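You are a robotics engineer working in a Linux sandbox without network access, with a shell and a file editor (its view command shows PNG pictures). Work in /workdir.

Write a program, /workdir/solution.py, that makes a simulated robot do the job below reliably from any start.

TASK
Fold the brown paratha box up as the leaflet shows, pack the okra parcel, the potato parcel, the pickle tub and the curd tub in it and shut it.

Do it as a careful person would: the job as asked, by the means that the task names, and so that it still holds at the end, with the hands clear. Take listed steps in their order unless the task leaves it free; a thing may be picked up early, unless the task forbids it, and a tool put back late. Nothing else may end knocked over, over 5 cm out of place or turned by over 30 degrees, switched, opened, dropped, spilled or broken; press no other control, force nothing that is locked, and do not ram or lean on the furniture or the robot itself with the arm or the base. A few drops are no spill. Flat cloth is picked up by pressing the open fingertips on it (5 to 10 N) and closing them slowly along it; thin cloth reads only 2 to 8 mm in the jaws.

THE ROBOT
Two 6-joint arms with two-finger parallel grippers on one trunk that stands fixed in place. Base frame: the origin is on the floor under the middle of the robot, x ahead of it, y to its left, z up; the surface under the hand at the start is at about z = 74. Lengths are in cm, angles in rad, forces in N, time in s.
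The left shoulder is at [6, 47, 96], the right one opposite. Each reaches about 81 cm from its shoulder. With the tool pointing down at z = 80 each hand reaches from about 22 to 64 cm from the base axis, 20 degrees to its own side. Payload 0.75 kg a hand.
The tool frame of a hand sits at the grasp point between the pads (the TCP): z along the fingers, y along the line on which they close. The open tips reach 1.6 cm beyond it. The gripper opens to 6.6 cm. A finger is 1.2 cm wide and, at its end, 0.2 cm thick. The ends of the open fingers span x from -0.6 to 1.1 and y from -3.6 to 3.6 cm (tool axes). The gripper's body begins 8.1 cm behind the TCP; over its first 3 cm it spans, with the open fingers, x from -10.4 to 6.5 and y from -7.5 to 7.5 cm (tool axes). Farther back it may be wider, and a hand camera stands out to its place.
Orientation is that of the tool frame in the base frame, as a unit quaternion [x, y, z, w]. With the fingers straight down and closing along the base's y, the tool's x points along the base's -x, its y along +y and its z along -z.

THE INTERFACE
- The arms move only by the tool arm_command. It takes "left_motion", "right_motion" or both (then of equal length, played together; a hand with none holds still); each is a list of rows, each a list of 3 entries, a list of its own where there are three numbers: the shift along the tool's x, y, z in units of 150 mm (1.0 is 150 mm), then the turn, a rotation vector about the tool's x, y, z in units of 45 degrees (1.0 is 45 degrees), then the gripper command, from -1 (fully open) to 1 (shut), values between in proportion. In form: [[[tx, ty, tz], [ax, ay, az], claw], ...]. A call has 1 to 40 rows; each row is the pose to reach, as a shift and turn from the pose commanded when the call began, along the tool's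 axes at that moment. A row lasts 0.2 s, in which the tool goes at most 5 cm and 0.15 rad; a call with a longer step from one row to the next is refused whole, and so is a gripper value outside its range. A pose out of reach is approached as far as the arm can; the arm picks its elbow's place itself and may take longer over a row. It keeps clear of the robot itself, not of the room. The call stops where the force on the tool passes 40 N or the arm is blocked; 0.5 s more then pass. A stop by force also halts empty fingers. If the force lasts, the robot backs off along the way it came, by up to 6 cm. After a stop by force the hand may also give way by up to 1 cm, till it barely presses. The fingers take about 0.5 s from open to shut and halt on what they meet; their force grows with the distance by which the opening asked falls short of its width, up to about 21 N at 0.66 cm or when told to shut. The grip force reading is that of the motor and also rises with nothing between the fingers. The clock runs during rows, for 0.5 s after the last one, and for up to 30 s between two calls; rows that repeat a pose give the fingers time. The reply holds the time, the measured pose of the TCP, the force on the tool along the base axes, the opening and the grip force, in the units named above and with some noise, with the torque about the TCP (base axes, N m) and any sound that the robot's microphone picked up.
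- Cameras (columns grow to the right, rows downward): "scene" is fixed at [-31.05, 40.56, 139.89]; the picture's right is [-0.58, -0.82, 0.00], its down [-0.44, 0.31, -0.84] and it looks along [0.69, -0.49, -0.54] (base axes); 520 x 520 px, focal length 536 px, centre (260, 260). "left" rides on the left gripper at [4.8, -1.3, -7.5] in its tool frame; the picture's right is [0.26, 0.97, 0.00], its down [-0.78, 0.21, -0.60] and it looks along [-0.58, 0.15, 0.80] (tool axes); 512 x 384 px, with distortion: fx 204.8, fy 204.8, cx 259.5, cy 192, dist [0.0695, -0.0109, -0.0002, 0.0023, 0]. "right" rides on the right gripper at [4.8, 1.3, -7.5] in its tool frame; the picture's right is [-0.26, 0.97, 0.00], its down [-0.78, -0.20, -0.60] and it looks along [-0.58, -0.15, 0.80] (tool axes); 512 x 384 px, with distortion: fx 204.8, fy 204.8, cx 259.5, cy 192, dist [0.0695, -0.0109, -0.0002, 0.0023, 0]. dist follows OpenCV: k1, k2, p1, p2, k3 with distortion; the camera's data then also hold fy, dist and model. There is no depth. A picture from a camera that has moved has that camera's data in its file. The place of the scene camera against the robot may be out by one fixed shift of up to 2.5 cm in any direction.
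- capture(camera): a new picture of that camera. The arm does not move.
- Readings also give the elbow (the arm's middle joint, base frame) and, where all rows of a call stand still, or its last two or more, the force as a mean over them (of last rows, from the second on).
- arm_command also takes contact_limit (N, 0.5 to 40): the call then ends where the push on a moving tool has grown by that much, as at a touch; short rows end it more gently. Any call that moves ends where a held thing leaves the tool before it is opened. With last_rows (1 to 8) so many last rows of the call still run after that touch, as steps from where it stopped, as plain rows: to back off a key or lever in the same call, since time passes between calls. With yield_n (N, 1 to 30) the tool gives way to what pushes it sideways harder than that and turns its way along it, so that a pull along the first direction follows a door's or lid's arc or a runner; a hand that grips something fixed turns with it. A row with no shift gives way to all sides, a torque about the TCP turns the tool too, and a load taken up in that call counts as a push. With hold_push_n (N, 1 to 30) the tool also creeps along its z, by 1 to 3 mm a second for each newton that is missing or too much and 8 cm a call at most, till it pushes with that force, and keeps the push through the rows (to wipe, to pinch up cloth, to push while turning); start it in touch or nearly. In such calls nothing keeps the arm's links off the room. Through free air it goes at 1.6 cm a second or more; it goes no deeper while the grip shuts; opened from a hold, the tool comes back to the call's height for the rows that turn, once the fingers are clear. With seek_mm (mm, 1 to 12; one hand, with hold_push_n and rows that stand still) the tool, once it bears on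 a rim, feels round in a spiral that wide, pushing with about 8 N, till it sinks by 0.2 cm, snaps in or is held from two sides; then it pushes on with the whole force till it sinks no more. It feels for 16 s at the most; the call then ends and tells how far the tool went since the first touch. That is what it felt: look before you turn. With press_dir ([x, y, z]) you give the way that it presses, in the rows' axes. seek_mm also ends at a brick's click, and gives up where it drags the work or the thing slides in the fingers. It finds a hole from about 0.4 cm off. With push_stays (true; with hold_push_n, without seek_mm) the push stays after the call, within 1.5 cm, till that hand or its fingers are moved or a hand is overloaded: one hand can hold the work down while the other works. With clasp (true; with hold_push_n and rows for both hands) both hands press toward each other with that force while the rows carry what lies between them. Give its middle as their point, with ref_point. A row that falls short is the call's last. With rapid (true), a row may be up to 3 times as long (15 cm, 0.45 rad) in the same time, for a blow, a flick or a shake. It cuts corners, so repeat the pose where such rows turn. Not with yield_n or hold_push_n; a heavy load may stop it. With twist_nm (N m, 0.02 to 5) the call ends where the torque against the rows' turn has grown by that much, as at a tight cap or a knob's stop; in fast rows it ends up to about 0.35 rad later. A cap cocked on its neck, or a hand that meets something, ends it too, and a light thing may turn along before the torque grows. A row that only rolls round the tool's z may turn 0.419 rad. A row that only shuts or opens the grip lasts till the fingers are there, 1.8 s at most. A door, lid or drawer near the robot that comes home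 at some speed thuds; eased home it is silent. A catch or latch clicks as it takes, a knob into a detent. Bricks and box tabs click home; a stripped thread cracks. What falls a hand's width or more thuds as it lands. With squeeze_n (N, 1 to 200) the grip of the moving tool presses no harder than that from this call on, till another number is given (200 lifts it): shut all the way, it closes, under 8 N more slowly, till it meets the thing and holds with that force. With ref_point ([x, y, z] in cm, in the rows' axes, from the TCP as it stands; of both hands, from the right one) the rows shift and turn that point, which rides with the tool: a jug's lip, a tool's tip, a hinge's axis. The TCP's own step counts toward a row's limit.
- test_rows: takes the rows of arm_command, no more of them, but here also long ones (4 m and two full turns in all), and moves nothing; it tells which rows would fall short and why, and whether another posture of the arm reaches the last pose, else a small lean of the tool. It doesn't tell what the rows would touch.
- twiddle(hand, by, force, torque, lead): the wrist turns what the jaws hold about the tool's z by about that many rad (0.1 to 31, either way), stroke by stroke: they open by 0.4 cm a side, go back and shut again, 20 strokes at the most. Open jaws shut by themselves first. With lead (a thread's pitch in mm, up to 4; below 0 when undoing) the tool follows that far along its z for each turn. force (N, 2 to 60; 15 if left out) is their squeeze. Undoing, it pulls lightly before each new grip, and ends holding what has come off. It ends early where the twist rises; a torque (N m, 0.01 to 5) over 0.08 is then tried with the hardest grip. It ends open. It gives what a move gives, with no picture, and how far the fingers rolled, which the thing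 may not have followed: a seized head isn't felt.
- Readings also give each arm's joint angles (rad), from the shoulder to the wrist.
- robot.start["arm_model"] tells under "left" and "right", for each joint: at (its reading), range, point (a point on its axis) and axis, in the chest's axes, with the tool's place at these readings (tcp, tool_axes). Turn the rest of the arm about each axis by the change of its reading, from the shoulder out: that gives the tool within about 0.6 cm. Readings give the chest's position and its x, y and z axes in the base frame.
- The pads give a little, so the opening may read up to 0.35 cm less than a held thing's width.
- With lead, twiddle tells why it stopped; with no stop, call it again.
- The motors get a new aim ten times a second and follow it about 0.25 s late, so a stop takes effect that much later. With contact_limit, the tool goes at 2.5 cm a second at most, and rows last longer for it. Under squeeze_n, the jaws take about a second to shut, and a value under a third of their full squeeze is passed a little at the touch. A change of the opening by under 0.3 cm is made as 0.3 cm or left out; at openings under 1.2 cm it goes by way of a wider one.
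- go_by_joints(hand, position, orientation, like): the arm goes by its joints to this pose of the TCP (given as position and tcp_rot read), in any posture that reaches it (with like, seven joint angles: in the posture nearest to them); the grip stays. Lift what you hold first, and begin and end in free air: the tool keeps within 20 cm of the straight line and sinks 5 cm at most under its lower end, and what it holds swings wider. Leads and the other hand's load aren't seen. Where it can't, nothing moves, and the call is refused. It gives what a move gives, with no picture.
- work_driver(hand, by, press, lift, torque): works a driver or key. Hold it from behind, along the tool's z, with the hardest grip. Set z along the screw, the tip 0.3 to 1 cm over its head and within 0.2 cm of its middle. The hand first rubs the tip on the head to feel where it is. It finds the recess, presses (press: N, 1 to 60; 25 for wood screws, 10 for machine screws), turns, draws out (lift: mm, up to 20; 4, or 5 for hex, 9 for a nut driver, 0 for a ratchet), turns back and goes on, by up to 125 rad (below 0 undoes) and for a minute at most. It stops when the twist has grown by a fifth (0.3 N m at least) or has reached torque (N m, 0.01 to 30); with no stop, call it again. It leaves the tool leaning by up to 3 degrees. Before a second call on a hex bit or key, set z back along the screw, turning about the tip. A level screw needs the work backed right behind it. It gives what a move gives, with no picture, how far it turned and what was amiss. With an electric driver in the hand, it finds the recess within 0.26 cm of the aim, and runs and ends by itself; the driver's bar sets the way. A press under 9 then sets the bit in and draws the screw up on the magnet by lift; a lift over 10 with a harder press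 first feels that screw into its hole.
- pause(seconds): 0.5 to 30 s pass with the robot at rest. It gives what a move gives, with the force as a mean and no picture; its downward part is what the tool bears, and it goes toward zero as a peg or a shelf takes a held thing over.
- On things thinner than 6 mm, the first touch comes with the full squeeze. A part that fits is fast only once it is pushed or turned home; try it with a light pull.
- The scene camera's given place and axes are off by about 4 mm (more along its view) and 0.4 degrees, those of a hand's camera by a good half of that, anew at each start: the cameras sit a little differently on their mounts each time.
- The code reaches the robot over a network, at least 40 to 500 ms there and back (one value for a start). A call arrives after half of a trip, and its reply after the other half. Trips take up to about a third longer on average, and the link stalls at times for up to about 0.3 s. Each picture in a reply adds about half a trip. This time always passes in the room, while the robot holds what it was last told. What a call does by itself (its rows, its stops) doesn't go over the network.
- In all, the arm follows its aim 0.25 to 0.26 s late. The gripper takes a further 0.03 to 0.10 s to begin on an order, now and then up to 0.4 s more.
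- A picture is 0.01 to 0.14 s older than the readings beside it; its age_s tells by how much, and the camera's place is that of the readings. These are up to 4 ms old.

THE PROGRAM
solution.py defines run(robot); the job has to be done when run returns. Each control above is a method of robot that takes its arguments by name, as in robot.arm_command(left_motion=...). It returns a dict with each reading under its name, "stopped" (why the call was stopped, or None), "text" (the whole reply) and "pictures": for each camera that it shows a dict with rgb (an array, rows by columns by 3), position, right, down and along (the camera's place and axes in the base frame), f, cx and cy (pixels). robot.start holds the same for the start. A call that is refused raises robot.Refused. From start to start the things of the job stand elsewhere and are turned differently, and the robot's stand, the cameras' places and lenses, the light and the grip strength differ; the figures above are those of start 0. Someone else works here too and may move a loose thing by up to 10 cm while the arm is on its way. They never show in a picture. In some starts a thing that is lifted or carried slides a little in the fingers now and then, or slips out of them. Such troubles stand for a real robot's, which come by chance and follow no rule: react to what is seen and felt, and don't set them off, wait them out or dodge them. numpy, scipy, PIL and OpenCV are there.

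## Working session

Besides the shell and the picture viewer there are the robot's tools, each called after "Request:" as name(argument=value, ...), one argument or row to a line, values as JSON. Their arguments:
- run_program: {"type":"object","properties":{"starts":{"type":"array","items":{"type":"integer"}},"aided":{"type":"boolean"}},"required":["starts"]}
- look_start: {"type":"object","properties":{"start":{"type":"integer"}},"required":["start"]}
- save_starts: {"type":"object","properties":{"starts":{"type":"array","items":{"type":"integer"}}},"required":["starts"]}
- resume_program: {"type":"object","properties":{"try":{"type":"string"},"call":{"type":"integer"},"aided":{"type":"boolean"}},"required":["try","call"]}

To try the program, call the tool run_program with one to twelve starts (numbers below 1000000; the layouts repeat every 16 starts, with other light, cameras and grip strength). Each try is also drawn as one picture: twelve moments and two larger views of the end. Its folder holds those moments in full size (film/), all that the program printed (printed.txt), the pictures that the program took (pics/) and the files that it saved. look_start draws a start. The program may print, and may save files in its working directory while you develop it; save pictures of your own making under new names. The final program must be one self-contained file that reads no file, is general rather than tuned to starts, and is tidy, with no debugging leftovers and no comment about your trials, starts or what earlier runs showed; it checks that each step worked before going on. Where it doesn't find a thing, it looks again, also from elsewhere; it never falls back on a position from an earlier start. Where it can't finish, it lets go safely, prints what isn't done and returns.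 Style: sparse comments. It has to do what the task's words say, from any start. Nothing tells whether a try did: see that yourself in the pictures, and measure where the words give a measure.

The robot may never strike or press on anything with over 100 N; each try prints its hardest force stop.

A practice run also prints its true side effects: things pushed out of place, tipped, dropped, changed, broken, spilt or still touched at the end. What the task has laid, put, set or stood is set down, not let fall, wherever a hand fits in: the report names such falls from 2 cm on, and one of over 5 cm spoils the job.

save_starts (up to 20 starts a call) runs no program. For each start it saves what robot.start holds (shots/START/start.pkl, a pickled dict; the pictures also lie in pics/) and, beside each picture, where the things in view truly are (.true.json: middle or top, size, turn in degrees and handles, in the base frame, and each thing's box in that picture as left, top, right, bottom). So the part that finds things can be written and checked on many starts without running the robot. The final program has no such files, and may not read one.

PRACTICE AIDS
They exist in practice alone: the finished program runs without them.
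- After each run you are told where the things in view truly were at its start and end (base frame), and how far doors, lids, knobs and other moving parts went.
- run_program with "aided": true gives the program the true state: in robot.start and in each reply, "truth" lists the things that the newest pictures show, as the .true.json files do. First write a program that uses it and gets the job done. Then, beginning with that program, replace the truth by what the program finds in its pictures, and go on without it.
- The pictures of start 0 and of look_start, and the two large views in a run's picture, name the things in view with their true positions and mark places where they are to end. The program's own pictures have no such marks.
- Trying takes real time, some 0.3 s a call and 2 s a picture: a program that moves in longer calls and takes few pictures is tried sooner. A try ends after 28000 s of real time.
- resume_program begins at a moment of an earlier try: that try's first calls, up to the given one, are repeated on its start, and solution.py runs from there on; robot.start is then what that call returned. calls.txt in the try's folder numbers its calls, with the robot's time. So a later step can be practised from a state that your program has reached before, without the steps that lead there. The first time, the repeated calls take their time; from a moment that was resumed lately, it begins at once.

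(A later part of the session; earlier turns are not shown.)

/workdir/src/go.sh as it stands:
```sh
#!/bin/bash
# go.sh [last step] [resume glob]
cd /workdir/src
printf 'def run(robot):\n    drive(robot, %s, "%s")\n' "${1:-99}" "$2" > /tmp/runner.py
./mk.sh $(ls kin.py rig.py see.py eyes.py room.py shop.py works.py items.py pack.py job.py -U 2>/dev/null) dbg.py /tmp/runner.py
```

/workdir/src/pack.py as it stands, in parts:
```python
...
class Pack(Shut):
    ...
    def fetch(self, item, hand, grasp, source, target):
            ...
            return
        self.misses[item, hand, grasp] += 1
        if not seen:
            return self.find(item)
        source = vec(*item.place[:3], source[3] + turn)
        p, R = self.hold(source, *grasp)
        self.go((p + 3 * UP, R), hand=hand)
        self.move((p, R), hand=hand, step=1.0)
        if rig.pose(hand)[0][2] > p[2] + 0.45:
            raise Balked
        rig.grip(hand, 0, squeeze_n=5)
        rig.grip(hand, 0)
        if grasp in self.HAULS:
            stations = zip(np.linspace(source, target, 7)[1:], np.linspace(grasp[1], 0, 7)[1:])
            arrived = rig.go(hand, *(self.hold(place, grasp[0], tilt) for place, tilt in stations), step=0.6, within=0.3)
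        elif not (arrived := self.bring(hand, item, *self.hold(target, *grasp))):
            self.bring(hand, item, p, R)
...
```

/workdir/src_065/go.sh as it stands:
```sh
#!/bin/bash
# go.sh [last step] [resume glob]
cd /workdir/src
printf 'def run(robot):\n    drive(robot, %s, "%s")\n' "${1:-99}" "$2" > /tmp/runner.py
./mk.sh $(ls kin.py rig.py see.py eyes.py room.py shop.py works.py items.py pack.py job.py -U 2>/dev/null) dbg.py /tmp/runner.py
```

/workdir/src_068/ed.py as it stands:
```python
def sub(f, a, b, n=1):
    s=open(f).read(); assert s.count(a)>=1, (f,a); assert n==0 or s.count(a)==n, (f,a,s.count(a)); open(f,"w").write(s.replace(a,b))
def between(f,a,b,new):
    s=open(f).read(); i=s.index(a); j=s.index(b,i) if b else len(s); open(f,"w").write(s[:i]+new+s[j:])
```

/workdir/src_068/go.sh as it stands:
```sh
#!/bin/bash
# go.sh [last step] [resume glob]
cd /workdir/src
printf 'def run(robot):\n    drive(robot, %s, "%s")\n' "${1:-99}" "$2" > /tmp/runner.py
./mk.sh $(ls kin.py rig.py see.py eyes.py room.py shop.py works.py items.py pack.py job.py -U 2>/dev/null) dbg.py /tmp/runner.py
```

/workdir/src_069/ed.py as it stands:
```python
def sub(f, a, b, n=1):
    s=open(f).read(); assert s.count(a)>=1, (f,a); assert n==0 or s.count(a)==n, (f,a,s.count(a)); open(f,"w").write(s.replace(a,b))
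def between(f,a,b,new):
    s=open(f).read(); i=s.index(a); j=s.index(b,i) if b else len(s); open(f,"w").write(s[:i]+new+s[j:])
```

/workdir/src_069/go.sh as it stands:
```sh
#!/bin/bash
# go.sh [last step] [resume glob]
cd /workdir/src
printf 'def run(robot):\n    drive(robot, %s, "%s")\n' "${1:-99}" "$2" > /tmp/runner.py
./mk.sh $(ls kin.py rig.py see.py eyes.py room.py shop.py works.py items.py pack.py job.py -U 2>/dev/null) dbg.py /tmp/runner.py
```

```bash
cd /workdir/src; PYTHONPATH=. python3 - <<'EOF'
from ed import *
sub("pack.py","> p[2] + 0.45","> p[2] + 0.7")
EOF
(python3 t11.py 5,13 > /tmp/o1.txt 2>&1 &  python3 t11.py 2,3 > /tmp/o2.txt 2>&1; wait); cat /tmp/o1.txt /tmp/o2.txt | grep -v route| cut -c1-220
```

```text
5 [ 49.79 -27.42   9.14]
    fold the right side (0, -5) slack 0.6 room 0.2 -> [ 47. -32.   9.] (0, -7) 0.2s
    wall over and latch it (-25, 12) slack -3.1 room 10.1 -> [ 37. -18. -24.] (0, 0, 1) 1.3s
    fold the left lid wing (-10, -2) slack -2.1 room 2.5 -> [ 45. -20. -28.] (0, 0, 1) 2.0s
    fold the lid flap (0, 2) slack -0.8 room 1.8 -> [ 46. -20. -20.] (0, 0, 1) 1.9s
    old the right lid wing (-10, 2) slack -4.6 room 3.9 -> [ 49. -20.  -8.] (0, 0, -1) 1.8s
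    t the back ears square (-35, -12, 25) slack -4.6 room 4.1 -> [ 35. -16.  -4.] (0, -5, 1) 3.0s
    pack the box (-12,) slack 1.0 room 2.9 -> [ 46. -29. -24.] (0, 0, 1) 0.8s
   sides 89/474/15 ears 48/362/8 inner_wall 37/212/7 front_wall 20/108/5 roll 44/188/5 lid_flaps 105/579/18 back_ears 23/168/5 back_wall 16/116/3 pack 85/509/17 shut 20/204/5
13 [ 39.83 -15.18   9.98]
    fold the left side (0, 2) slack 1.9 room -1.6 -> [ 39. -22.  10.] (0, -7) 0.2s
    wall over and latch it (-33, 12) slack -2.4 room 5.3 -> [ 37. -18. -28.] (0, 0, 1) 1.4s
    fold the left lid wing (20, 2) slack -0.1 room 5.4 -> [ 41. -11. -28.] (0, 0, 1) 2.0s
    fold the lid flap (10, 2) slack 2.0 room -2.2 -> [ 42. -11. -16.] (0, 0, 1) 1.9s
    old the right lid wing (20, 2) slack -0.3 room 1.8 -> [ 43. -11.  -4.] (0, 0, -1) 1.6s
    raise the back wall (-25, -12) slack -1.5 room 4.4 -> [ 36. -12.  20.] (0, -5, 1) 1.2s
    pack the box (0,) slack 1.7 room 5.0 -> [ 35. -26.  20.] (0, 0, 1) 0.8s
   sides 89/472/15 ears 48/358/8 inner_wall 37/219/7 front_wall 20/108/5 roll 44/190/5 lid_flaps 105/577/18 back_ears 16/133/4 back_wall 24/164/5 pack 94/511/17 shut 20/198/5
2 [ 35.12 -37.     3.26]
    fold the left side (20, 2) slack 1.6 room -0.5 -> [ 30. -30.   3.] (0, -7) 0.2s
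    fold the right side (0, -5) slack -6.2 room -3.7 -> [ 40. -30.  -4.] (0, 0, 1) 0.8s
    wall over and latch it (-33, 12) slack -2.3 room 4.1 -> [ 33. -20.   0.] (0, 0, 1) 0.8s
    fold the left lid wing (20, 2) slack -2.4 room 4.8 -> [ 40. -20. -16.] (0, 0, 1) 0.9s
    old the right lid wing (10, 2) slack -2.3 room -0.2 -> [ 39. -29.   8.] (0, 0, 1) 1.1s
    t the back ears square (-35, -12, 25) slack -12.1 room 4.1 -> [ 33. -18.  -4.] (0, 0, 1) 1.5s
    pack the box (0,) slack 2.0 room 3.0 -> [ 35. -26.  20.] (0, 0, 1) 0.6s
   sides 95/489/15 ears 48/345/8 inner_wall 37/218/7 front_wall 20/108/5 roll 44/190/5 lid_flaps 98/543/17 back_ears 23/169/5 back_wall 16/115/3 pack 68/366/13 shut 20/200/5
3 [ 36.28 -30.27  12.94]
    fold the left side (20, 2) slack 2.0 room 0.6 -> [ 32. -34.  13.] (0, -7) 0.2s
    fold the right side (-20, -5) slack -2.7 room -3.4 -> [ 39. -32.   0.] (0, 0, 1) 0.8s
    wall over and latch it (-33, 12) slack -3.5 room 4.3 -> [ 33. -20.   0.] (0, 0, 1) 0.9s
    fold the left lid wing (20, 2) slack -1.9 room 3.1 -> [ 39. -22. -12.] (0, 0, 1) 0.8s
    old the right lid wing (0, 2) slack -2.1 room 0.7 -> [ 40. -30.   8.] (0, 0, 1) 1.0s
    t the back ears square (-35, -12, 25) slack -13.7 room 4.0 -> [ 32. -18.  -4.] (0, 0, 1) 1.4s
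    pack the box (0,) slack 2.0 room 2.0 -> [ 35. -26.  20.] (0, 0, 1) 0.6s
   sides 95/483/15 ears 48/374/8 inner_wall 37/215/7 front_wall 20/108/5 roll 44/190/5 lid_flaps 98/539/17 back_ears 23/169/5 back_wall 16/117/3 pack 68/390/13 shut 20/202/5
```

```bash
cd /workdir/src; ./go.sh; cp -r /workdir/src /workdir/src_072; df -h /workdir | tail -1
```

```text
/dev/vda        252G  4.5G   77G   6% /
```

Request:
run_program(
  starts=[36,37,28,31,32,38,30,34,35,24,26,29],
  aided=true,
)

```text
start 36: the program ran to its end; ended at 2082 s after 1369 calls; force stops 12, the hardest at 58 N; side effects: none; picture: runs/072_start36/film.png
truly, at the start (base frame, cm): brown paratha box middle [43.6, -25.6, 74.1], turned 175.0 degrees; okra parcel middle [63.8, 14.5, 75.6], turned 148.0 degrees; brown paratha box inside top [43.6, -25.7, 74.2], turned 175.0 degrees; potato parcel middle [58.0, 18.1, 75.6], turned 149.0 degrees; pickle tub middle [57.6, 3.9, 75.8], turned 149.0 degrees; curd tub middle [51.4, 7.7, 75.8], turned 149.0 degrees; dal tiffin tier middle [53.3, 75.5, 76.4], turned -90.0 degrees; okra tiffin tier middle [52.3, 62.5, 76.4], turned -90.0 degrees; brown paratha box right front ear middle [32.6, -11.9, 74.1], turned to -0.0 degrees (shut 90.0, open 0.0); brown paratha box right side middle [31.4, -24.5, 74.1], turned to 0.0 degrees (shut 90.0, open 0.0); brown paratha box front wall middle [44.7, -13.1, 74.1], turned to -0.0 degrees (shut 90.0, open 0.0); brown paratha box wall top middle [45.0, -10.3, 74.1], turned to -0.0 degrees (shut 90.0, open 0.0); brown paratha box inner wall middle [45.2, -7.5, 74.1], turned to -0.0 degrees (shut 90.0, open 0.0); brown paratha box right back ear middle [30.3, -37.0, 74.1], turned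 to 0.0 degrees (shut 90.0, open 0.0); brown paratha box left front ear middle [56.9, -14.1, 74.1], turned to -0.0 degrees (shut 90.0, open 0.0); brown paratha box back wall middle [42.5, -38.1, 74.1], turned to -0.0 degrees (shut 90.0, open 0.0)
truly, at the end (base frame, cm): brown paratha box middle [36.4, -25.1, 74.1], turned -160.0 degrees; okra parcel middle [37.5, -29.8, 75.4], turned -70.0 degrees; brown paratha box inside top [36.5, -25.2, 74.2], turned -160.0 degrees; potato parcel middle [36.5, -24.6, 75.4], turned 112.0 degrees; pickle tub middle [38.0, -19.0, 75.6], turned -12.0 degrees; curd tub middle [31.0, -21.7, 75.6], turned 169.0 degrees; brown paratha box inner wall middle [31.9, -12.8, 77.0], turned to 93.8 degrees (shut 90.0, open 0.0); brown paratha box front wall middle [32.1, -13.4, 74.7], turned to 13.5 degrees (shut 90.0, open 0.0); brown paratha box right side middle [25.0, -29.3, 74.1], turned to 0.2 degrees (shut 90.0, open 0.0); brown paratha box wall top middle [31.2, -10.9, 75.5], turned to 42.0 degrees (shut 90.0, open 0.0); brown paratha box right front ear middle [20.6, -17.4, 74.1], turned to 0.5 degrees (shut 90.0, open 0.0); brown paratha box left side middle [45.5, -21.7, 76.7], turned to 88.2 degrees (shut 90.0, open 0.0); brown paratha box left front ear middle [42.1, -9.7, 76.6], turned to -18.8 degrees (shut 90.0, open 0.0); brown paratha box back wall middle [40.8, -36.8, 74.7], turned to 14.4 degrees (shut 90.0, open 0.0); brown paratha box right back ear middle [29.4, -41.0, 74.1], turned to 0.5 degrees (shut 90.0, open 0.0); brown paratha box left back ear middle [50.4, -33.2, 76.6], turned to -13.6 degrees (shut 90.0, open 0.0)
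truly, parts that move: brown paratha box right front ear turns from 90 (shut) to 0 (open) degrees: -0 at the start, -0.1 to 1.3 on the way, 0.5 at the end; brown paratha box right side turns from 90 (shut) to 0 (open) degrees: 0 at the start, 0 to 0.3 on the way, 0.2 at the end; brown paratha box front wall turns from 90 (shut) to 0 (open) degrees: -0 at the start, -0.4 to 90.5 on the way, 13.5 at the end; brown paratha box wall top turns from 90 (shut) to 0 (open) degrees: -0 at the start, -0.4 to 74.8 on the way, 42 at the end; brown paratha box inner wall turns from 90 (shut) to 0 (open) degrees: -0 at the start, -0 to 155.9 on the way, 93.8 at the end; brown paratha box right back ear turns from 90 (shut) to 0 (open) degrees: 0 at the start, 0 to 0.5 on the way, 0.5 at the end; brown paratha box left front ear turns from 90 (shut) to 0 (open) degrees: -0 at the start, -52.5 to -0 on the way, -18.8 at the end; brown paratha box back wall turns from 90 (shut) to 0 (open) degrees: -0 at the start, -1.4 to 18.5 on the way, 14.4 at the end

start 37: the program ran to its end; ended at 2001 s after 1161 calls; force stops 24, the hardest at 53 N; side effects: none; picture: runs/072_start37/film.png
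truly, at the start (base frame, cm): brown paratha box middle [49.7, -27.2, 74.1], turned -171.0 degrees; okra parcel middle [58.0, 9.8, 75.6], turned 136.0 degrees; brown paratha box inside top [49.8, -27.4, 74.2], turned -171.0 degrees; potato parcel middle [53.0, 14.4, 75.6], turned 138.0 degrees; pickle tub middle [49.8, 0.6, 75.8], turned 137.0 degrees; curd tub middle [44.5, 5.5, 75.8], turned 137.0 degrees; order tray middle [52.2, 8.6, 74.6], turned 137.0 degrees; brown paratha box inner wall middle [46.8, -9.3, 74.1], turned to -0.0 degrees (shut 90.0, open 0.0); brown paratha box right front ear middle [35.7, -16.7, 74.1], turned to -0.0 degrees (shut 90.0, open 0.0); brown paratha box wall top middle [47.3, -12.0, 74.1], turned to -0.0 degrees (shut 90.0, open 0.0); brown paratha box front wall middle [47.7, -14.8, 74.1], turned to -0.0 degrees (shut 90.0, open 0.0); brown paratha box right side middle [37.7, -29.2, 74.1], turned to 0.0 degrees (shut 90.0, open 0.0); brown paratha box left front ear middle [59.8, -12.8, 74.1], turned to -0.0 degrees (shut 90.0, open 0.0); brown paratha box right back ear middle [39.7, -41.5, 74.1], turned to 0.0 degrees (shut 90.0, open 0.0); brown paratha box back wall middle [51.7, -39.7, 74.1], turned to -0.0 degrees (shut 90.0, open 0.0); brown paratha box left side middle [61.8, -25.3, 74.1], turned to 0.0 degrees (shut 90.0, open 0.0)
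truly, at the end (base frame, cm): brown paratha box middle [31.0, -17.6, 74.1], turned -173.0 degrees; okra parcel middle [60.2, 13.8, 75.6], turned 146.0 degrees; brown paratha box inside top [31.0, -17.7, 74.2], turned -173.0 degrees; potato parcel middle [54.6, 17.5, 75.6], turned 148.0 degrees; pickle tub middle [53.6, 3.4, 75.8], turned 147.0 degrees; curd tub middle [47.7, 7.3, 75.8], turned 147.0 degrees; brown paratha box inner wall middle [29.1, -2.8, 78.1], turned to 75.3 degrees (shut 90.0, open 0.0); brown paratha box front wall middle [29.4, -5.2, 74.7], turned to 14.3 degrees (shut 90.0, open 0.0); brown paratha box wall top middle [29.1, -2.5, 75.5], turned to 11.7 degrees (shut 90.0, open 0.0); brown paratha box right front ear middle [17.3, -6.6, 74.1], turned to -0.1 degrees (shut 90.0, open 0.0); brown paratha box right side middle [18.9, -19.2, 74.1], turned to 0.5 degrees (shut 90.0, open 0.0); brown paratha box back wall middle [32.6, -30.1, 74.1], turned to -0.0 degrees (shut 90.0, open 0.0); brown paratha box right back ear middle [20.5, -31.5, 74.1], turned to 0.1 degrees (shut 90.0, open 0.0); brown paratha box left front ear middle [41.5, -3.5, 74.1], turned to 0.2 degrees (shut 90.0, open 0.0); brown paratha box lid middle [34.2, -42.2, 74.1], turned to 0.0 degrees (shut 90.0, open 0.0); brown paratha box left side middle [43.1, -16.0, 74.1], turned to 0.5 degrees (shut 90.0, open 0.0)
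truly, parts that move: brown paratha box inner wall turns from 90 (shut) to 0 (open) degrees: -0 at the start, -0.1 to 156.4 on the way, 75.3 at the end; brown paratha box right front ear turns from 90 (shut) to 0 (open) degrees: -0 at the start, -0.2 to 1.2 on the way, -0.1 at the end; brown paratha box wall top turns from 90 (shut) to 0 (open) degrees: -0 at the start, -0 to 36.5 on the way, 11.7 at the end; brown paratha box front wall turns from 90 (shut) to 0 (open) degrees: -0 at the start, -0.9 to 90.6 on the way, 14.3 at the end; brown paratha box right side turns from 90 (shut) to 0 (open) degrees: 0 at the start, 0 to 0.7 on the way, 0.5 at the end; brown paratha box left front ear turns from 90 (shut) to 0 (open) degrees: -0 at the start, -0.2 to 0.9 on the way, 0.2 at the end; brown paratha box right back ear turns from 90 (shut) to 0 (open) degrees: 0 at the start, 0 to 0.4 on the way, 0.1 at the end; brown paratha box back wall turns from 90 (shut) to 0 (open) degrees: -0 at the start, -0.6 to 4.7 on the way, -0 at the end

start 28: the program ran to its end; ended at 1477 s after 1052 calls; force stops 19, the hardest at 52 N; side effects: order box lid is still touched; picture: runs/072_start28/film.png
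truly, at the start (base frame, cm): brown paratha box middle [27.9, -9.9, 74.1], turned 164.0 degrees; okra parcel middle [41.0, 19.6, 75.6], turned 84.0 degrees; brown paratha box inside top [27.9, -10.1, 74.2], turned 164.0 degrees; potato parcel middle [41.6, 26.4, 75.6], turned 86.0 degrees; pickle tub middle [28.7, 20.6, 75.8], turned 85.0 degrees; curd tub middle [29.4, 27.7, 75.8], turned 85.0 degrees; brown paratha box front wall middle [31.3, 2.2, 74.1], turned to -0.0 degrees (shut 90.0, open 0.0); brown paratha box wall top middle [32.1, 4.9, 74.1], turned to -0.0 degrees (shut 90.0, open 0.0); brown paratha box inner wall middle [32.8, 7.6, 74.1], turned to -0.0 degrees (shut 90.0, open 0.0); order tray middle [36.5, 23.4, 74.6], turned 85.0 degrees; brown paratha box right front ear middle [19.6, 5.5, 74.1], turned to -0.0 degrees (shut 90.0, open 0.0); brown paratha box right side middle [16.1, -6.6, 74.1], turned to -0.0 degrees (shut 90.0, open 0.0); brown paratha box left front ear middle [43.1, -1.1, 74.1], turned to -0.0 degrees (shut 90.0, open 0.0); brown paratha box left side middle [39.7, -13.3, 74.1], turned to 0.0 degrees (shut 90.0, open 0.0); brown paratha box back wall middle [24.5, -22.0, 74.1], turned to -0.0 degrees (shut 90.0, open 0.0); brown paratha box left back ear middle [36.2, -25.3, 74.1], turned to 0.0 degrees (shut 90.0, open 0.0)
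truly, at the end (base frame, cm): brown paratha box middle [63.9, -11.0, 108.7], turned 81.0 degrees; okra parcel middle [41.0, 19.6, 75.6], turned 84.0 degrees; brown paratha box inside top [63.8, -11.0, 108.7], turned 81.0 degrees; potato parcel middle [41.6, 26.4, 75.6], turned 86.0 degrees; curd tub middle [29.4, 27.7, 75.8], turned 85.0 degrees; brown paratha box right lid wing middle [44.2, -16.4, 94.4], turned to 46.0 degrees (shut 90.0, open 0.0); brown paratha box lid middle [44.1, -21.3, 104.1], turned to 45.1 degrees (shut 90.0, open 0.0); brown paratha box lid flap middle [33.3, -19.5, 104.1], turned to 59.4 degrees (shut 90.0, open 0.0); brown paratha box right back ear middle [55.5, -15.1, 94.1], turned to -0.0 degrees (shut 90.0, open 0.0); brown paratha box back wall middle [55.5, -19.6, 105.3], turned to 2.4 degrees (shut 90.0, open 0.0); brown paratha box left lid wing middle [43.2, -22.3, 113.4], turned to 92.7 degrees (shut 90.0, open 0.0); brown paratha box left back ear middle [53.2, -21.3, 115.4], turned to -9.9 degrees (shut 90.0, open 0.0); brown paratha box right side middle [63.8, -6.4, 97.5], turned to 22.3 degrees (shut 90.0, open 0.0); brown paratha box left side middle [61.5, -12.5, 118.4], turned to 85.6 degrees (shut 90.0, open 0.0); leaflet middle [66.1, -22.3, 87.3], turned -86.0 degrees; order tray middle [36.5, 23.4, 74.6], turned 85.0 degrees
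truly, parts that move: brown paratha box front wall turns from 90 (shut) to 0 (open) degrees: -0 at the start, -0.2 to 93.5 on the way, 49.6 at the end; brown paratha box wall top turns from 90 (shut) to 0 (open) degrees: -0 at the start, -0.3 to 24.5 on the way, 11.6 at the end; brown paratha box inner wall turns from 90 (shut) to 0 (open) degrees: -0 at the start, -0 to 156.2 on the way, 93.6 at the end; brown paratha box right front ear turns from 90 (shut) to 0 (open) degrees: -0 at the start, -0.7 to 0.5 on the way, -0.4 at the end; brown paratha box right side turns from 90 (shut) to 0 (open) degrees: -0 at the start, -0 to 53.8 on the way, 22.3 at the end; brown paratha box left front ear turns from 90 (shut) to 0 (open) degrees: -0 at the start, -29.3 to -0 on the way, -13.2 at the end; brown paratha box left side turns from 90 (shut) to 0 (open) degrees: 0 at the start, 0 to 151 on the way, 85.6 at the end; brown paratha box back wall turns from 90 (shut) to 0 (open) degrees: -0 at the start, -4.2 to 12.9 on the way, 2.4 at the end

start 31: the program ran to its end; ended at 1386 s after 913 calls; force stops 1, the hardest at 40 N; side effects: none; picture: runs/072_start31/film.png
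truly, at the start (base frame, cm): brown paratha box middle [35.1, -20.5, 74.1], turned -175.0 degrees; okra parcel middle [49.2, 15.7, 75.6], turned 96.0 degrees; brown paratha box inside top [35.1, -20.6, 74.2], turned -175.0 degrees; potato parcel middle [48.3, 22.5, 75.6], turned 98.0 degrees; pickle tub middle [37.0, 14.0, 75.8], turned 97.0 degrees; curd tub middle [36.1, 21.1, 75.8], turned 97.0 degrees; brown paratha box front wall middle [34.1, -7.9, 74.1], turned to -0.0 degrees (shut 90.0, open 0.0); brown paratha box left front ear middle [46.2, -6.9, 74.1], turned to -0.0 degrees (shut 90.0, open 0.0); brown paratha box wall top middle [33.8, -5.1, 74.1], turned to -0.0 degrees (shut 90.0, open 0.0); brown paratha box left side middle [47.3, -19.5, 74.1], turned to 0.0 degrees (shut 90.0, open 0.0); brown paratha box inner wall middle [33.6, -2.3, 74.1], turned to -0.0 degrees (shut 90.0, open 0.0); order tray middle [44.0, 18.5, 74.6], turned 97.0 degrees; brown paratha box right side middle [22.9, -21.5, 74.1], turned to 0.0 degrees (shut 90.0, open 0.0); brown paratha box back wall middle [36.1, -33.0, 74.1], turned to -0.0 degrees (shut 90.0, open 0.0); leaflet middle [65.4, -23.7, 87.3], turned -90.0 degrees; brown paratha box left back ear middle [48.2, -32.0, 74.1], turned to 0.0 degrees (shut 90.0, open 0.0)
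truly, at the end (base frame, cm): brown paratha box middle [33.6, -21.0, 74.1], turned -161.0 degrees; brown paratha box inside top [33.7, -21.1, 74.2], turned -161.0 degrees; brown paratha box right back ear middle [30.3, -32.4, 76.7], turned to 89.5 degrees (shut 90.0, open 0.0); brown paratha box back wall middle [36.9, -30.5, 76.7], turned to 87.7 degrees (shut 90.0, open 0.0); brown paratha box right lid wing middle [23.0, -24.9, 80.2], turned to -6.0 degrees (shut 90.0, open 0.0); order tray middle [44.0, 18.5, 74.6], turned 97.0 degrees; brown paratha box lid middle [33.8, -21.5, 79.9], turned to 88.5 degrees (shut 90.0, open 0.0); brown paratha box right side middle [24.5, -24.1, 76.7], turned to 89.1 degrees (shut 90.0, open 0.0); brown paratha box left side middle [42.7, -17.9, 76.7], turned to 89.5 degrees (shut 90.0, open 0.0)
truly, parts that move: brown paratha box front wall turns from 90 (shut) to 0 (open) degrees: -0 at the start, -2.6 to 90.5 on the way, 89.5 at the end; brown paratha box left front ear turns from 90 (shut) to 0 (open) degrees: -0 at the start, -51.4 to 130.5 on the way, 89.6 at the end; brown paratha box wall top turns from 90 (shut) to 0 (open) degrees: -0 at the start, -0.3 to 88 on the way, 85.3 at the end; brown paratha box left side turns from 90 (shut) to 0 (open) degrees: 0 at the start, 0 to 155.7 on the way, 89.5 at the end; brown paratha box inner wall turns from 90 (shut) to 0 (open) degrees: -0 at the start, -0.1 to 155.9 on the way, 93.8 at the end; brown paratha box right side turns from 90 (shut) to 0 (open) degrees: 0 at the start, 0 to 161.7 on the way, 89.1 at the end; brown paratha box back wall turns from 90 (shut) to 0 (open) degrees: -0 at the start, -1.7 to 90.5 on the way, 87.7 at the end; brown paratha box left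 back ear turns from 90 (shut) to 0 (open) degrees: 0 at the start, -51.3 to 172 on the way, 89.5 at the end

start 32: the program ran to its end; ended at 1709 s after 965 calls; force stops 3, the hardest at 44 N; side effects: none; picture: runs/072_start32/film.png
truly, at the start (base frame, cm): brown paratha box middle [30.2, -18.8, 74.1], turned 143.0 degrees; okra parcel middle [43.9, 25.2, 75.6], turned -124.0 degrees; brown paratha box inside top [30.2, -18.9, 74.2], turned 143.0 degrees; potato parcel middle [40.2, 19.5, 75.6], turned -122.0 degrees; pickle tub middle [54.4, 18.8, 75.8], turned -123.0 degrees; curd tub middle [50.5, 12.7, 75.8], turned -123.0 degrees; brown paratha box front wall middle [37.8, -8.8, 74.1], turned to -0.0 degrees (shut 90.0, open 0.0); brown paratha box wall top middle [39.5, -6.5, 74.1], turned to -0.0 degrees (shut 90.0, open 0.0); brown paratha box inner wall middle [41.1, -4.3, 74.1], turned to -0.0 degrees (shut 90.0, open 0.0); brown paratha box right front ear middle [28.1, -1.4, 74.1], turned to -0.0 degrees (shut 90.0, open 0.0); brown paratha box right side middle [20.4, -11.5, 74.1], turned to 0.0 degrees (shut 90.0, open 0.0); order tray middle [46.1, 19.8, 74.6], turned -123.0 degrees; brown paratha box left front ear middle [47.6, -16.0, 74.1], turned to -0.0 degrees (shut 90.0, open 0.0); brown paratha box left side middle [40.0, -26.2, 74.1], turned to -0.0 degrees (shut 90.0, open 0.0); brown paratha box back wall middle [22.7, -28.9, 74.1], turned to -0.0 degrees (shut 90.0, open 0.0); brown paratha box left back ear middle [32.5, -36.1, 74.1], turned to 0.0 degrees (shut 90.0, open 0.0)
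truly, at the end (base frame, cm): brown paratha box inside top [33.3, -21.9, 74.2], turned -160.0 degrees; brown paratha box right back ear middle [30.1, -33.3, 76.7], turned to 89.5 degrees (shut 90.0, open 0.0); brown paratha box back wall middle [36.6, -31.3, 76.7], turned to 87.7 degrees (shut 90.0, open 0.0); order tray middle [46.1, 19.8, 74.6], turned -123.0 degrees; brown paratha box right lid wing middle [24.6, -25.1, 77.1], turned to 91.3 degrees (shut 90.0, open 0.0); brown paratha box right side middle [24.2, -25.1, 76.7], turned to 89.4 degrees (shut 90.0, open 0.0); brown paratha box lid middle [33.4, -22.3, 79.2], turned to 92.6 degrees (shut 90.0, open 0.0); brown paratha box left side middle [42.3, -18.5, 76.7], turned to 89.3 degrees (shut 90.0, open 0.0)
truly, parts that move: brown paratha box front wall turns from 90 (shut) to 0 (open) degrees: -0 at the start, -3.3 to 90.5 on the way, 89.5 at the end; brown paratha box wall top turns from 90 (shut) to 0 (open) degrees: -0 at the start, -0.8 to 92.4 on the way, 90.8 at the end; brown paratha box inner wall turns from 90 (shut) to 0 (open) degrees: -0 at the start, -0.2 to 156.8 on the way, 88.5 at the end; brown paratha box right front ear turns from 90 (shut) to 0 (open) degrees: -0 at the start, -70.6 to 121.7 on the way, 89.6 at the end; brown paratha box right side turns from 90 (shut) to 0 (open) degrees: 0 at the start, -0.1 to 160.9 on the way, 89.4 at the end; brown paratha box left front ear turns from 90 (shut) to 0 (open) degrees: -0 at the start, -51.7 to 130.3 on the way, 89.6 at the end; brown paratha box left side turns from 90 (shut) to 0 (open) degrees: -0 at the start, -0 to 155.8 on the way, 89.3 at the end; brown paratha box back wall turns from 90 (shut) to 0 (open) degrees: -0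 at the start, -0.8 to 90.5 on the way, 87.7 at the end

start 38: the program ran to its end; ended at 1589 s after 959 calls; force stops 22, the hardest at 50 N; side effects: order box lid is still touched; picture: runs/072_start38/film.png
truly, at the start (base frame, cm): brown paratha box middle [38.6, -13.0, 74.1], turned 173.0 degrees; okra parcel middle [44.7, 30.8, 75.6], turned -138.0 degrees; brown paratha box inside top [38.6, -13.2, 74.2], turned 173.0 degrees; potato parcel middle [39.7, 26.2, 75.6], turned -136.0 degrees; pickle tub middle [53.2, 21.9, 75.8], turned -137.0 degrees; curd tub middle [47.9, 17.0, 75.8], turned -137.0 degrees; brown paratha box right side middle [26.5, -11.6, 74.1], turned to 0.0 degrees (shut 90.0, open 0.0); brown paratha box right front ear middle [28.0, 1.0, 74.1], turned to -0.0 degrees (shut 90.0, open 0.0); brown paratha box front wall middle [40.1, -0.6, 74.1], turned to -0.0 degrees (shut 90.0, open 0.0); brown paratha box wall top middle [40.4, 2.3, 74.1], turned to -0.0 degrees (shut 90.0, open 0.0); brown paratha box right back ear middle [25.0, -24.0, 74.1], turned to 0.0 degrees (shut 90.0, open 0.0); brown paratha box inner wall middle [40.8, 5.0, 74.1], turned to -0.0 degrees (shut 90.0, open 0.0); brown paratha box back wall middle [37.1, -25.5, 74.1], turned to -0.0 degrees (shut 90.0, open 0.0); brown paratha box left side middle [50.7, -14.5, 74.1], turned to 0.0 degrees (shut 90.0, open 0.0); brown paratha box left front ear middle [52.2, -1.9, 74.1], turned to -0.0 degrees (shut 90.0, open 0.0); order tray middle [45.5, 25.0, 74.6], turned -137.0 degrees
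truly, at the end (base frame, cm): brown paratha box middle [69.7, -55.2, 101.2], turned 94.0 degrees; okra parcel middle [44.7, 30.8, 75.6], turned -138.0 degrees; brown paratha box inside top [69.6, -55.1, 101.2], turned 94.0 degrees; potato parcel middle [39.7, 26.2, 75.6], turned -136.0 degrees; pickle tub middle [53.2, 21.9, 75.8], turned -137.0 degrees; curd tub middle [47.9, 17.0, 75.8], turned -137.0 degrees; brown paratha box right lid wing middle [44.8, -47.3, 92.9], turned to 0.6 degrees (shut 90.0, open 0.0); brown paratha box lid middle [45.5, -51.7, 103.3], turned to -13.8 degrees (shut 90.0, open 0.0); brown paratha box lid flap middle [33.8, -51.3, 103.8], turned to 17.6 degrees (shut 90.0, open 0.0); brown paratha box right back ear middle [58.8, -45.4, 93.4], turned to -37.5 degrees (shut 90.0, open 0.0); brown paratha box back wall middle [57.6, -52.1, 102.8], turned to -3.3 degrees (shut 90.0, open 0.0); brown paratha box left lid wing middle [45.4, -56.2, 113.8], turned to 0.4 degrees (shut 90.0, open 0.0); brown paratha box right side middle [70.2, -49.1, 93.4], turned to 90.9 degrees (shut 90.0, open 0.0); brown paratha box left side middle [70.3, -59.1, 112.6], turned to 20.9 degrees (shut 90.0, open 0.0); order tray middle [45.5, 25.0, 74.6], turned -137.0 degrees; leaflet middle [65.5, -18.0, 87.3], turned -98.0 degrees
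truly, parts that move: brown paratha box right side turns from 90 (shut) to 0 (open) degrees: 0 at the start, 0 to 161.4 on the way, 90.9 at the end; brown paratha box right front ear turns from 90 (shut) to 0 (open) degrees: -0 at the start, -71.6 to 0.3 on the way, -61.7 at the end; brown paratha box front wall turns from 90 (shut) to 0 (open) degrees: -0 at the start, -0.2 to 93.5 on the way, 49.6 at the end; brown paratha box wall top turns from 90 (shut) to 0 (open) degrees: -0 at the start, -0.1 to 24.5 on the way, 11.6 at the end; brown paratha box right back ear turns from 90 (shut) to 0 (open) degrees: 0 at the start, -72.3 to 0.1 on the way, -37.5 at the end; brown paratha box inner wall turns from 90 (shut) to 0 (open) degrees: -0 at the start, -0 to 156.5 on the way, 92.9 at the end; brown paratha box back wall turns from 90 (shut) to 0 (open) degrees: -0 at the start, -6.6 to 9.8 on the way, -3.3 at the end; brown paratha box left side turns from 90 (shut) to 0 (open) degrees: 0 at the start, 0 to 71.6 on the way, 20.9 at the end

start 30: the program ran to its end; ended at 1555 s after 1051 calls; force stops 2, the hardest at 40 N; side effects: none; picture: runs/072_start30/film.png
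truly, at the start (base frame, cm): brown paratha box middle [33.2, -23.1, 74.1], turned -172.0 degrees; okra parcel middle [40.9, 17.0, 75.6], turned -87.0 degrees; brown paratha box inside top [33.2, -23.2, 74.2], turned -172.0 degrees; potato parcel middle [41.4, 10.2, 75.6], turned -85.0 degrees; pickle tub middle [53.2, 18.0, 75.8], turned -86.0 degrees; curd tub middle [53.7, 10.8, 75.8], turned -86.0 degrees; brown paratha box left side middle [45.3, -21.4, 74.1], turned to 0.0 degrees (shut 90.0, open 0.0); brown paratha box front wall middle [31.4, -10.7, 74.1], turned to -0.0 degrees (shut 90.0, open 0.0); brown paratha box left front ear middle [43.4, -8.9, 74.1], turned to -0.0 degrees (shut 90.0, open 0.0); brown paratha box wall top middle [31.0, -7.9, 74.1], turned to -0.0 degrees (shut 90.0, open 0.0); brown paratha box inner wall middle [30.6, -5.1, 74.1], turned to -0.0 degrees (shut 90.0, open 0.0); dal tiffin tier middle [43.3, 75.5, 76.4], turned -90.0 degrees; brown paratha box right side middle [21.1, -24.9, 74.1], turned to 0.0 degrees (shut 90.0, open 0.0); brown paratha box back wall middle [35.0, -35.6, 74.1], turned to -0.0 degrees (shut 90.0, open 0.0); brown paratha box left back ear middle [47.0, -33.7, 74.1], turned to 0.0 degrees (shut 90.0, open 0.0); brown paratha box right front ear middle [19.3, -12.4, 74.1], turned to -0.0 degrees (shut 90.0, open 0.0)
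truly, at the end (base frame, cm): brown paratha box inside top [34.7, -22.2, 74.2], turned -160.0 degrees; brown paratha box right back ear middle [31.5, -33.5, 76.7], turned to 89.6 degrees (shut 90.0, open 0.0); brown paratha box back wall middle [38.1, -31.4, 76.7], turned to 89.9 degrees (shut 90.0, open 0.0); brown paratha box right lid wing middle [24.0, -25.9, 79.8], turned to -11.0 degrees (shut 90.0, open 0.0); brown paratha box right side middle [25.6, -25.4, 76.7], turned to 89.1 degrees (shut 90.0, open 0.0); brown paratha box lid middle [34.8, -22.4, 79.4], turned to 89.3 degrees (shut 90.0, open 0.0); okra tiffin tier middle [42.3, 62.5, 76.4], turned -90.0 degrees; order tray middle [45.9, 13.9, 74.6], turned -86.0 degrees; tiffin lid middle [54.6, 60.5, 75.3], turned -90.0 degrees; brown paratha box left side middle [43.7, -18.7, 76.7], turned to 89.3 degrees (shut 90.0, open 0.0)
truly, parts that move: brown paratha box left side turns from 90 (shut) to 0 (open) degrees: 0 at the start, 0 to 165.3 on the way, 89.3 at the end; brown paratha box front wall turns from 90 (shut) to 0 (open) degrees: -0 at the start, -2.1 to 90.5 on the way, 89.5 at the end; brown paratha box left front ear turns from 90 (shut) to 0 (open) degrees: -0 at the start, -78.5 to 131.2 on the way, 89.6 at the end; brown paratha box wall top turns from 90 (shut) to 0 (open) degrees: -0 at the start, -0 to 87.9 on the way, 84.9 at the end; brown paratha box inner wall turns from 90 (shut) to 0 (open) degrees: -0 at the start, -0.1 to 148.5 on the way, 94.2 at the end; brown paratha box right side turns from 90 (shut) to 0 (open) degrees: 0 at the start, 0 to 161.4 on the way, 89.1 at the end; brown paratha box back wall turns from 90 (shut) to 0 (open) degrees: -0 at the start, -1.1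 to 90.5 on the way, 89.9 at the end; brown paratha box left back ear turns from 90 (shut) to 0 (open) degrees: 0 at the start, -82 to 172 on the way, 89.6 at the end

start 34: the program ran to its end; ended at 1464 s after 906 calls; force stops 0; side effects: none; picture: runs/072_start34/film.png
truly, at the start (base frame, cm): brown paratha box middle [34.7, -37.1, 74.1], turned -177.0 degrees; okra parcel middle [44.2, 1.4, 75.6], turned 99.0 degrees; brown paratha box inside top [34.7, -37.2, 74.2], turned -177.0 degrees; potato parcel middle [43.0, 8.1, 75.6], turned 101.0 degrees; pickle tub middle [32.1, -1.0, 75.8], turned 100.0 degrees; curd tub middle [30.8, 6.1, 75.8], turned 100.0 degrees; order tray middle [38.9, 3.9, 74.6], turned 100.0 degrees; brown paratha box front wall middle [34.0, -24.6, 74.1], turned to -0.0 degrees (shut 90.0, open 0.0); brown paratha box wall top middle [33.9, -21.7, 74.1], turned to -0.0 degrees (shut 90.0, open 0.0); brown paratha box left front ear middle [46.2, -23.8, 74.1], turned to -0.0 degrees (shut 90.0, open 0.0); brown paratha box inner wall middle [33.7, -18.9, 74.1], turned to -0.0 degrees (shut 90.0, open 0.0); brown paratha box left side middle [46.9, -36.5, 74.1], turned to 0.0 degrees (shut 90.0, open 0.0); brown paratha box right front ear middle [21.9, -25.2, 74.1], turned to -0.0 degrees (shut 90.0, open 0.0); leaflet middle [64.8, -30.0, 87.3], turned -89.0 degrees; brown paratha box right side middle [22.5, -37.8, 74.1], turned to 0.0 degrees (shut 90.0, open 0.0); brown paratha box back wall middle [35.4, -49.7, 74.1], turned to -0.0 degrees (shut 90.0, open 0.0)
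truly, at the end (base frame, cm): brown paratha box inside top [34.5, -26.1, 74.2], turned -160.0 degrees; brown paratha box right back ear middle [31.3, -37.5, 76.7], turned to 89.5 degrees (shut 90.0, open 0.0); brown paratha box back wall middle [37.8, -35.5, 76.7], turned to 87.7 degrees (shut 90.0, open 0.0); brown paratha box right lid wing middle [26.0, -29.2, 77.1], turned to 96.3 degrees (shut 90.0, open 0.0); brown paratha box right side middle [25.4, -29.3, 76.7], turned to 89.6 degrees (shut 90.0, open 0.0); brown paratha box lid middle [34.7, -26.5, 79.2], turned to 92.8 degrees (shut 90.0, open 0.0); brown paratha box left side middle [43.5, -22.8, 76.7], turned to 89.3 degrees (shut 90.0, open 0.0); brown paratha box wall top middle [31.2, -16.8, 79.3], turned to 86.1 degrees (shut 90.0, open 0.0); brown paratha box lid flap middle [31.4, -17.4, 76.9], turned to 87.1 degrees (shut 90.0, open 0.0); brown paratha box front wall middle [31.1, -16.6, 76.7], turned to 89.5 degrees (shut 90.0, open 0.0); order tray middle [38.9, 4.8, 74.6], turned 96.0 degrees
truly, parts that move: brown paratha box front wall turns from 90 (shut) to 0 (open) degrees: -0 at the start, -1.9 to 90.5 on the way, 89.5 at the end; brown paratha box wall top turns from 90 (shut) to 0 (open) degrees: -0 at the start, -0 to 88.6 on the way, 86.1 at the end; brown paratha box left front ear turns from 90 (shut) to 0 (open) degrees: -0 at the start, -47.1 to 131 on the way, 89.6 at the end; brown paratha box inner wall turns from 90 (shut) to 0 (open) degrees: -0 at the start, -0.2 to 154.3 on the way, 93 at the end; brown paratha box left side turns from 90 (shut) to 0 (open) degrees: 0 at the start, 0 to 154.7 on the way, 89.3 at the end; brown paratha box right front ear turns from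 90 (shut) to 0 (open) degrees: -0 at the start, -62.5 to 137.4 on the way, 89.6 at the end; brown paratha box right side turns from 90 (shut) to 0 (open) degrees: 0 at the start, 0 to 158.6 on the way, 89.6 at the end; brown paratha box back wall turns from 90 (shut) to 0 (open) degrees: -0 at the start, -0.5 to 87.7 on the way, 87.7 at the end

start 35: the program ran to its end; ended at 2071 s after 1252 calls; force stops 1, the hardest at 40 N; side effects: none; picture: runs/072_start35/film.png
truly, at the start (base frame, cm): brown paratha box middle [36.3, -29.7, 74.1], turned -166.0 degrees; okra parcel middle [37.1, 1.5, 75.6], turned 24.0 degrees; brown paratha box inside top [36.4, -29.8, 74.2], turned -166.0 degrees; potato parcel middle [43.2, 4.3, 75.6], turned 26.0 degrees; pickle tub middle [31.7, 12.6, 75.8], turned 25.0 degrees; curd tub middle [38.3, 15.6, 75.8], turned 25.0 degrees; brown paratha box front wall middle [33.4, -17.4, 74.1], turned to -0.0 degrees (shut 90.0, open 0.0); brown paratha box wall top middle [32.7, -14.7, 74.1], turned to -0.0 degrees (shut 90.0, open 0.0); brown paratha box inner wall middle [32.1, -12.0, 74.1], turned to 0.0 degrees (shut 90.0, open 0.0); brown paratha box left front ear middle [45.2, -14.5, 74.1], turned to -0.0 degrees (shut 90.0, open 0.0); brown paratha box left side middle [48.2, -26.8, 74.1], turned to 0.0 degrees (shut 90.0, open 0.0); brown paratha box right front ear middle [21.5, -20.2, 74.1], turned to -0.0 degrees (shut 90.0, open 0.0); brown paratha box right side middle [24.5, -32.5, 74.1], turned to 0.0 degrees (shut 90.0, open 0.0); brown paratha box back wall middle [39.3, -41.9, 74.1], turned to -0.0 degrees (shut 90.0, open 0.0); order tray middle [38.1, 7.3, 74.6], turned 25.0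 degrees; brown paratha box left back ear middle [51.1, -39.0, 74.1], turned to 0.0 degrees (shut 90.0, open 0.0)
truly, at the end (base frame, cm): brown paratha box middle [33.6, -22.6, 74.1], turned -157.0 degrees; okra parcel middle [36.6, -28.1, 75.4], turned -69.0 degrees; brown paratha box inside top [33.6, -22.8, 74.2], turned -157.0 degrees; potato parcel middle [34.1, -23.3, 75.4], turned -71.0 degrees; pickle tub middle [35.6, -16.7, 75.6], turned 144.0 degrees; curd tub middle [29.3, -19.6, 75.6], turned 20.0 degrees; brown paratha box wall top middle [29.7, -13.7, 79.3], turned to 83.8 degrees (shut 90.0, open 0.0); brown paratha box inner wall middle [29.8, -13.9, 76.8], turned to 96.0 degrees (shut 90.0, open 0.0); brown paratha box front wall middle [29.6, -13.5, 76.7], turned to 89.5 degrees (shut 90.0, open 0.0); brown paratha box left side middle [42.4, -18.8, 76.7], turned to 89.0 degrees (shut 90.0, open 0.0); brown paratha box right front ear middle [22.1, -18.6, 77.7], turned to 120.0 degrees (shut 90.0, open 0.0); brown paratha box left back ear middle [43.7, -28.5, 76.7], turned to 96.4 degrees (shut 90.0, open 0.0); brown paratha box right side middle [23.4, -27.1, 76.2], turned to 55.3 degrees (shut 90.0, open 0.0); brown paratha box back wall middle [38.6, -34.1, 74.9], turned to 16.8 degrees (shut 90.0, open 0.0); brown paratha box right back ear middle [29.6, -35.8, 77.7], turned to 74.2 degrees (shut 90.0, open 0.0); order tray middle [38.2, 8.9, 74.6], turned 23.0 degrees
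truly, parts that move: brown paratha box front wall turns from 90 (shut) to 0 (open) degrees: -0 at the start, -0.4 to 91.5 on the way, 89.5 at the end; brown paratha box wall top turns from 90 (shut) to 0 (open) degrees: -0 at the start, -0.2 to 87.9 on the way, 83.8 at the end; brown paratha box inner wall turns from 90 (shut) to 0 (open) degrees: 0 at the start, -0.1 to 153.8 on the way, 96 at the end; brown paratha box left front ear turns from 90 (shut) to 0 (open) degrees: -0 at the start, -81.9 to 134.7 on the way, 89.6 at the end; brown paratha box left side turns from 90 (shut) to 0 (open) degrees: 0 at the start, 0 to 166.7 on the way, 89 at the end; brown paratha box right front ear turns from 90 (shut) to 0 (open) degrees: -0 at the start, -0.5 to 153.6 on the way, 120 at the end; brown paratha box right side turns from 90 (shut) to 0 (open) degrees: 0 at the start, 0 to 95.5 on the way, 55.3 at the end; brown paratha box back wall turns from 90 (shut) to 0 (open) degrees: -0 at the start, -1.2 to 18.8 on the way, 16.8 at the end

start 24: the program ran to its end; ended at 2065 s after 1435 calls; force stops 33, the hardest at 48 N; side effects: none; picture: runs/072_start24/film.png
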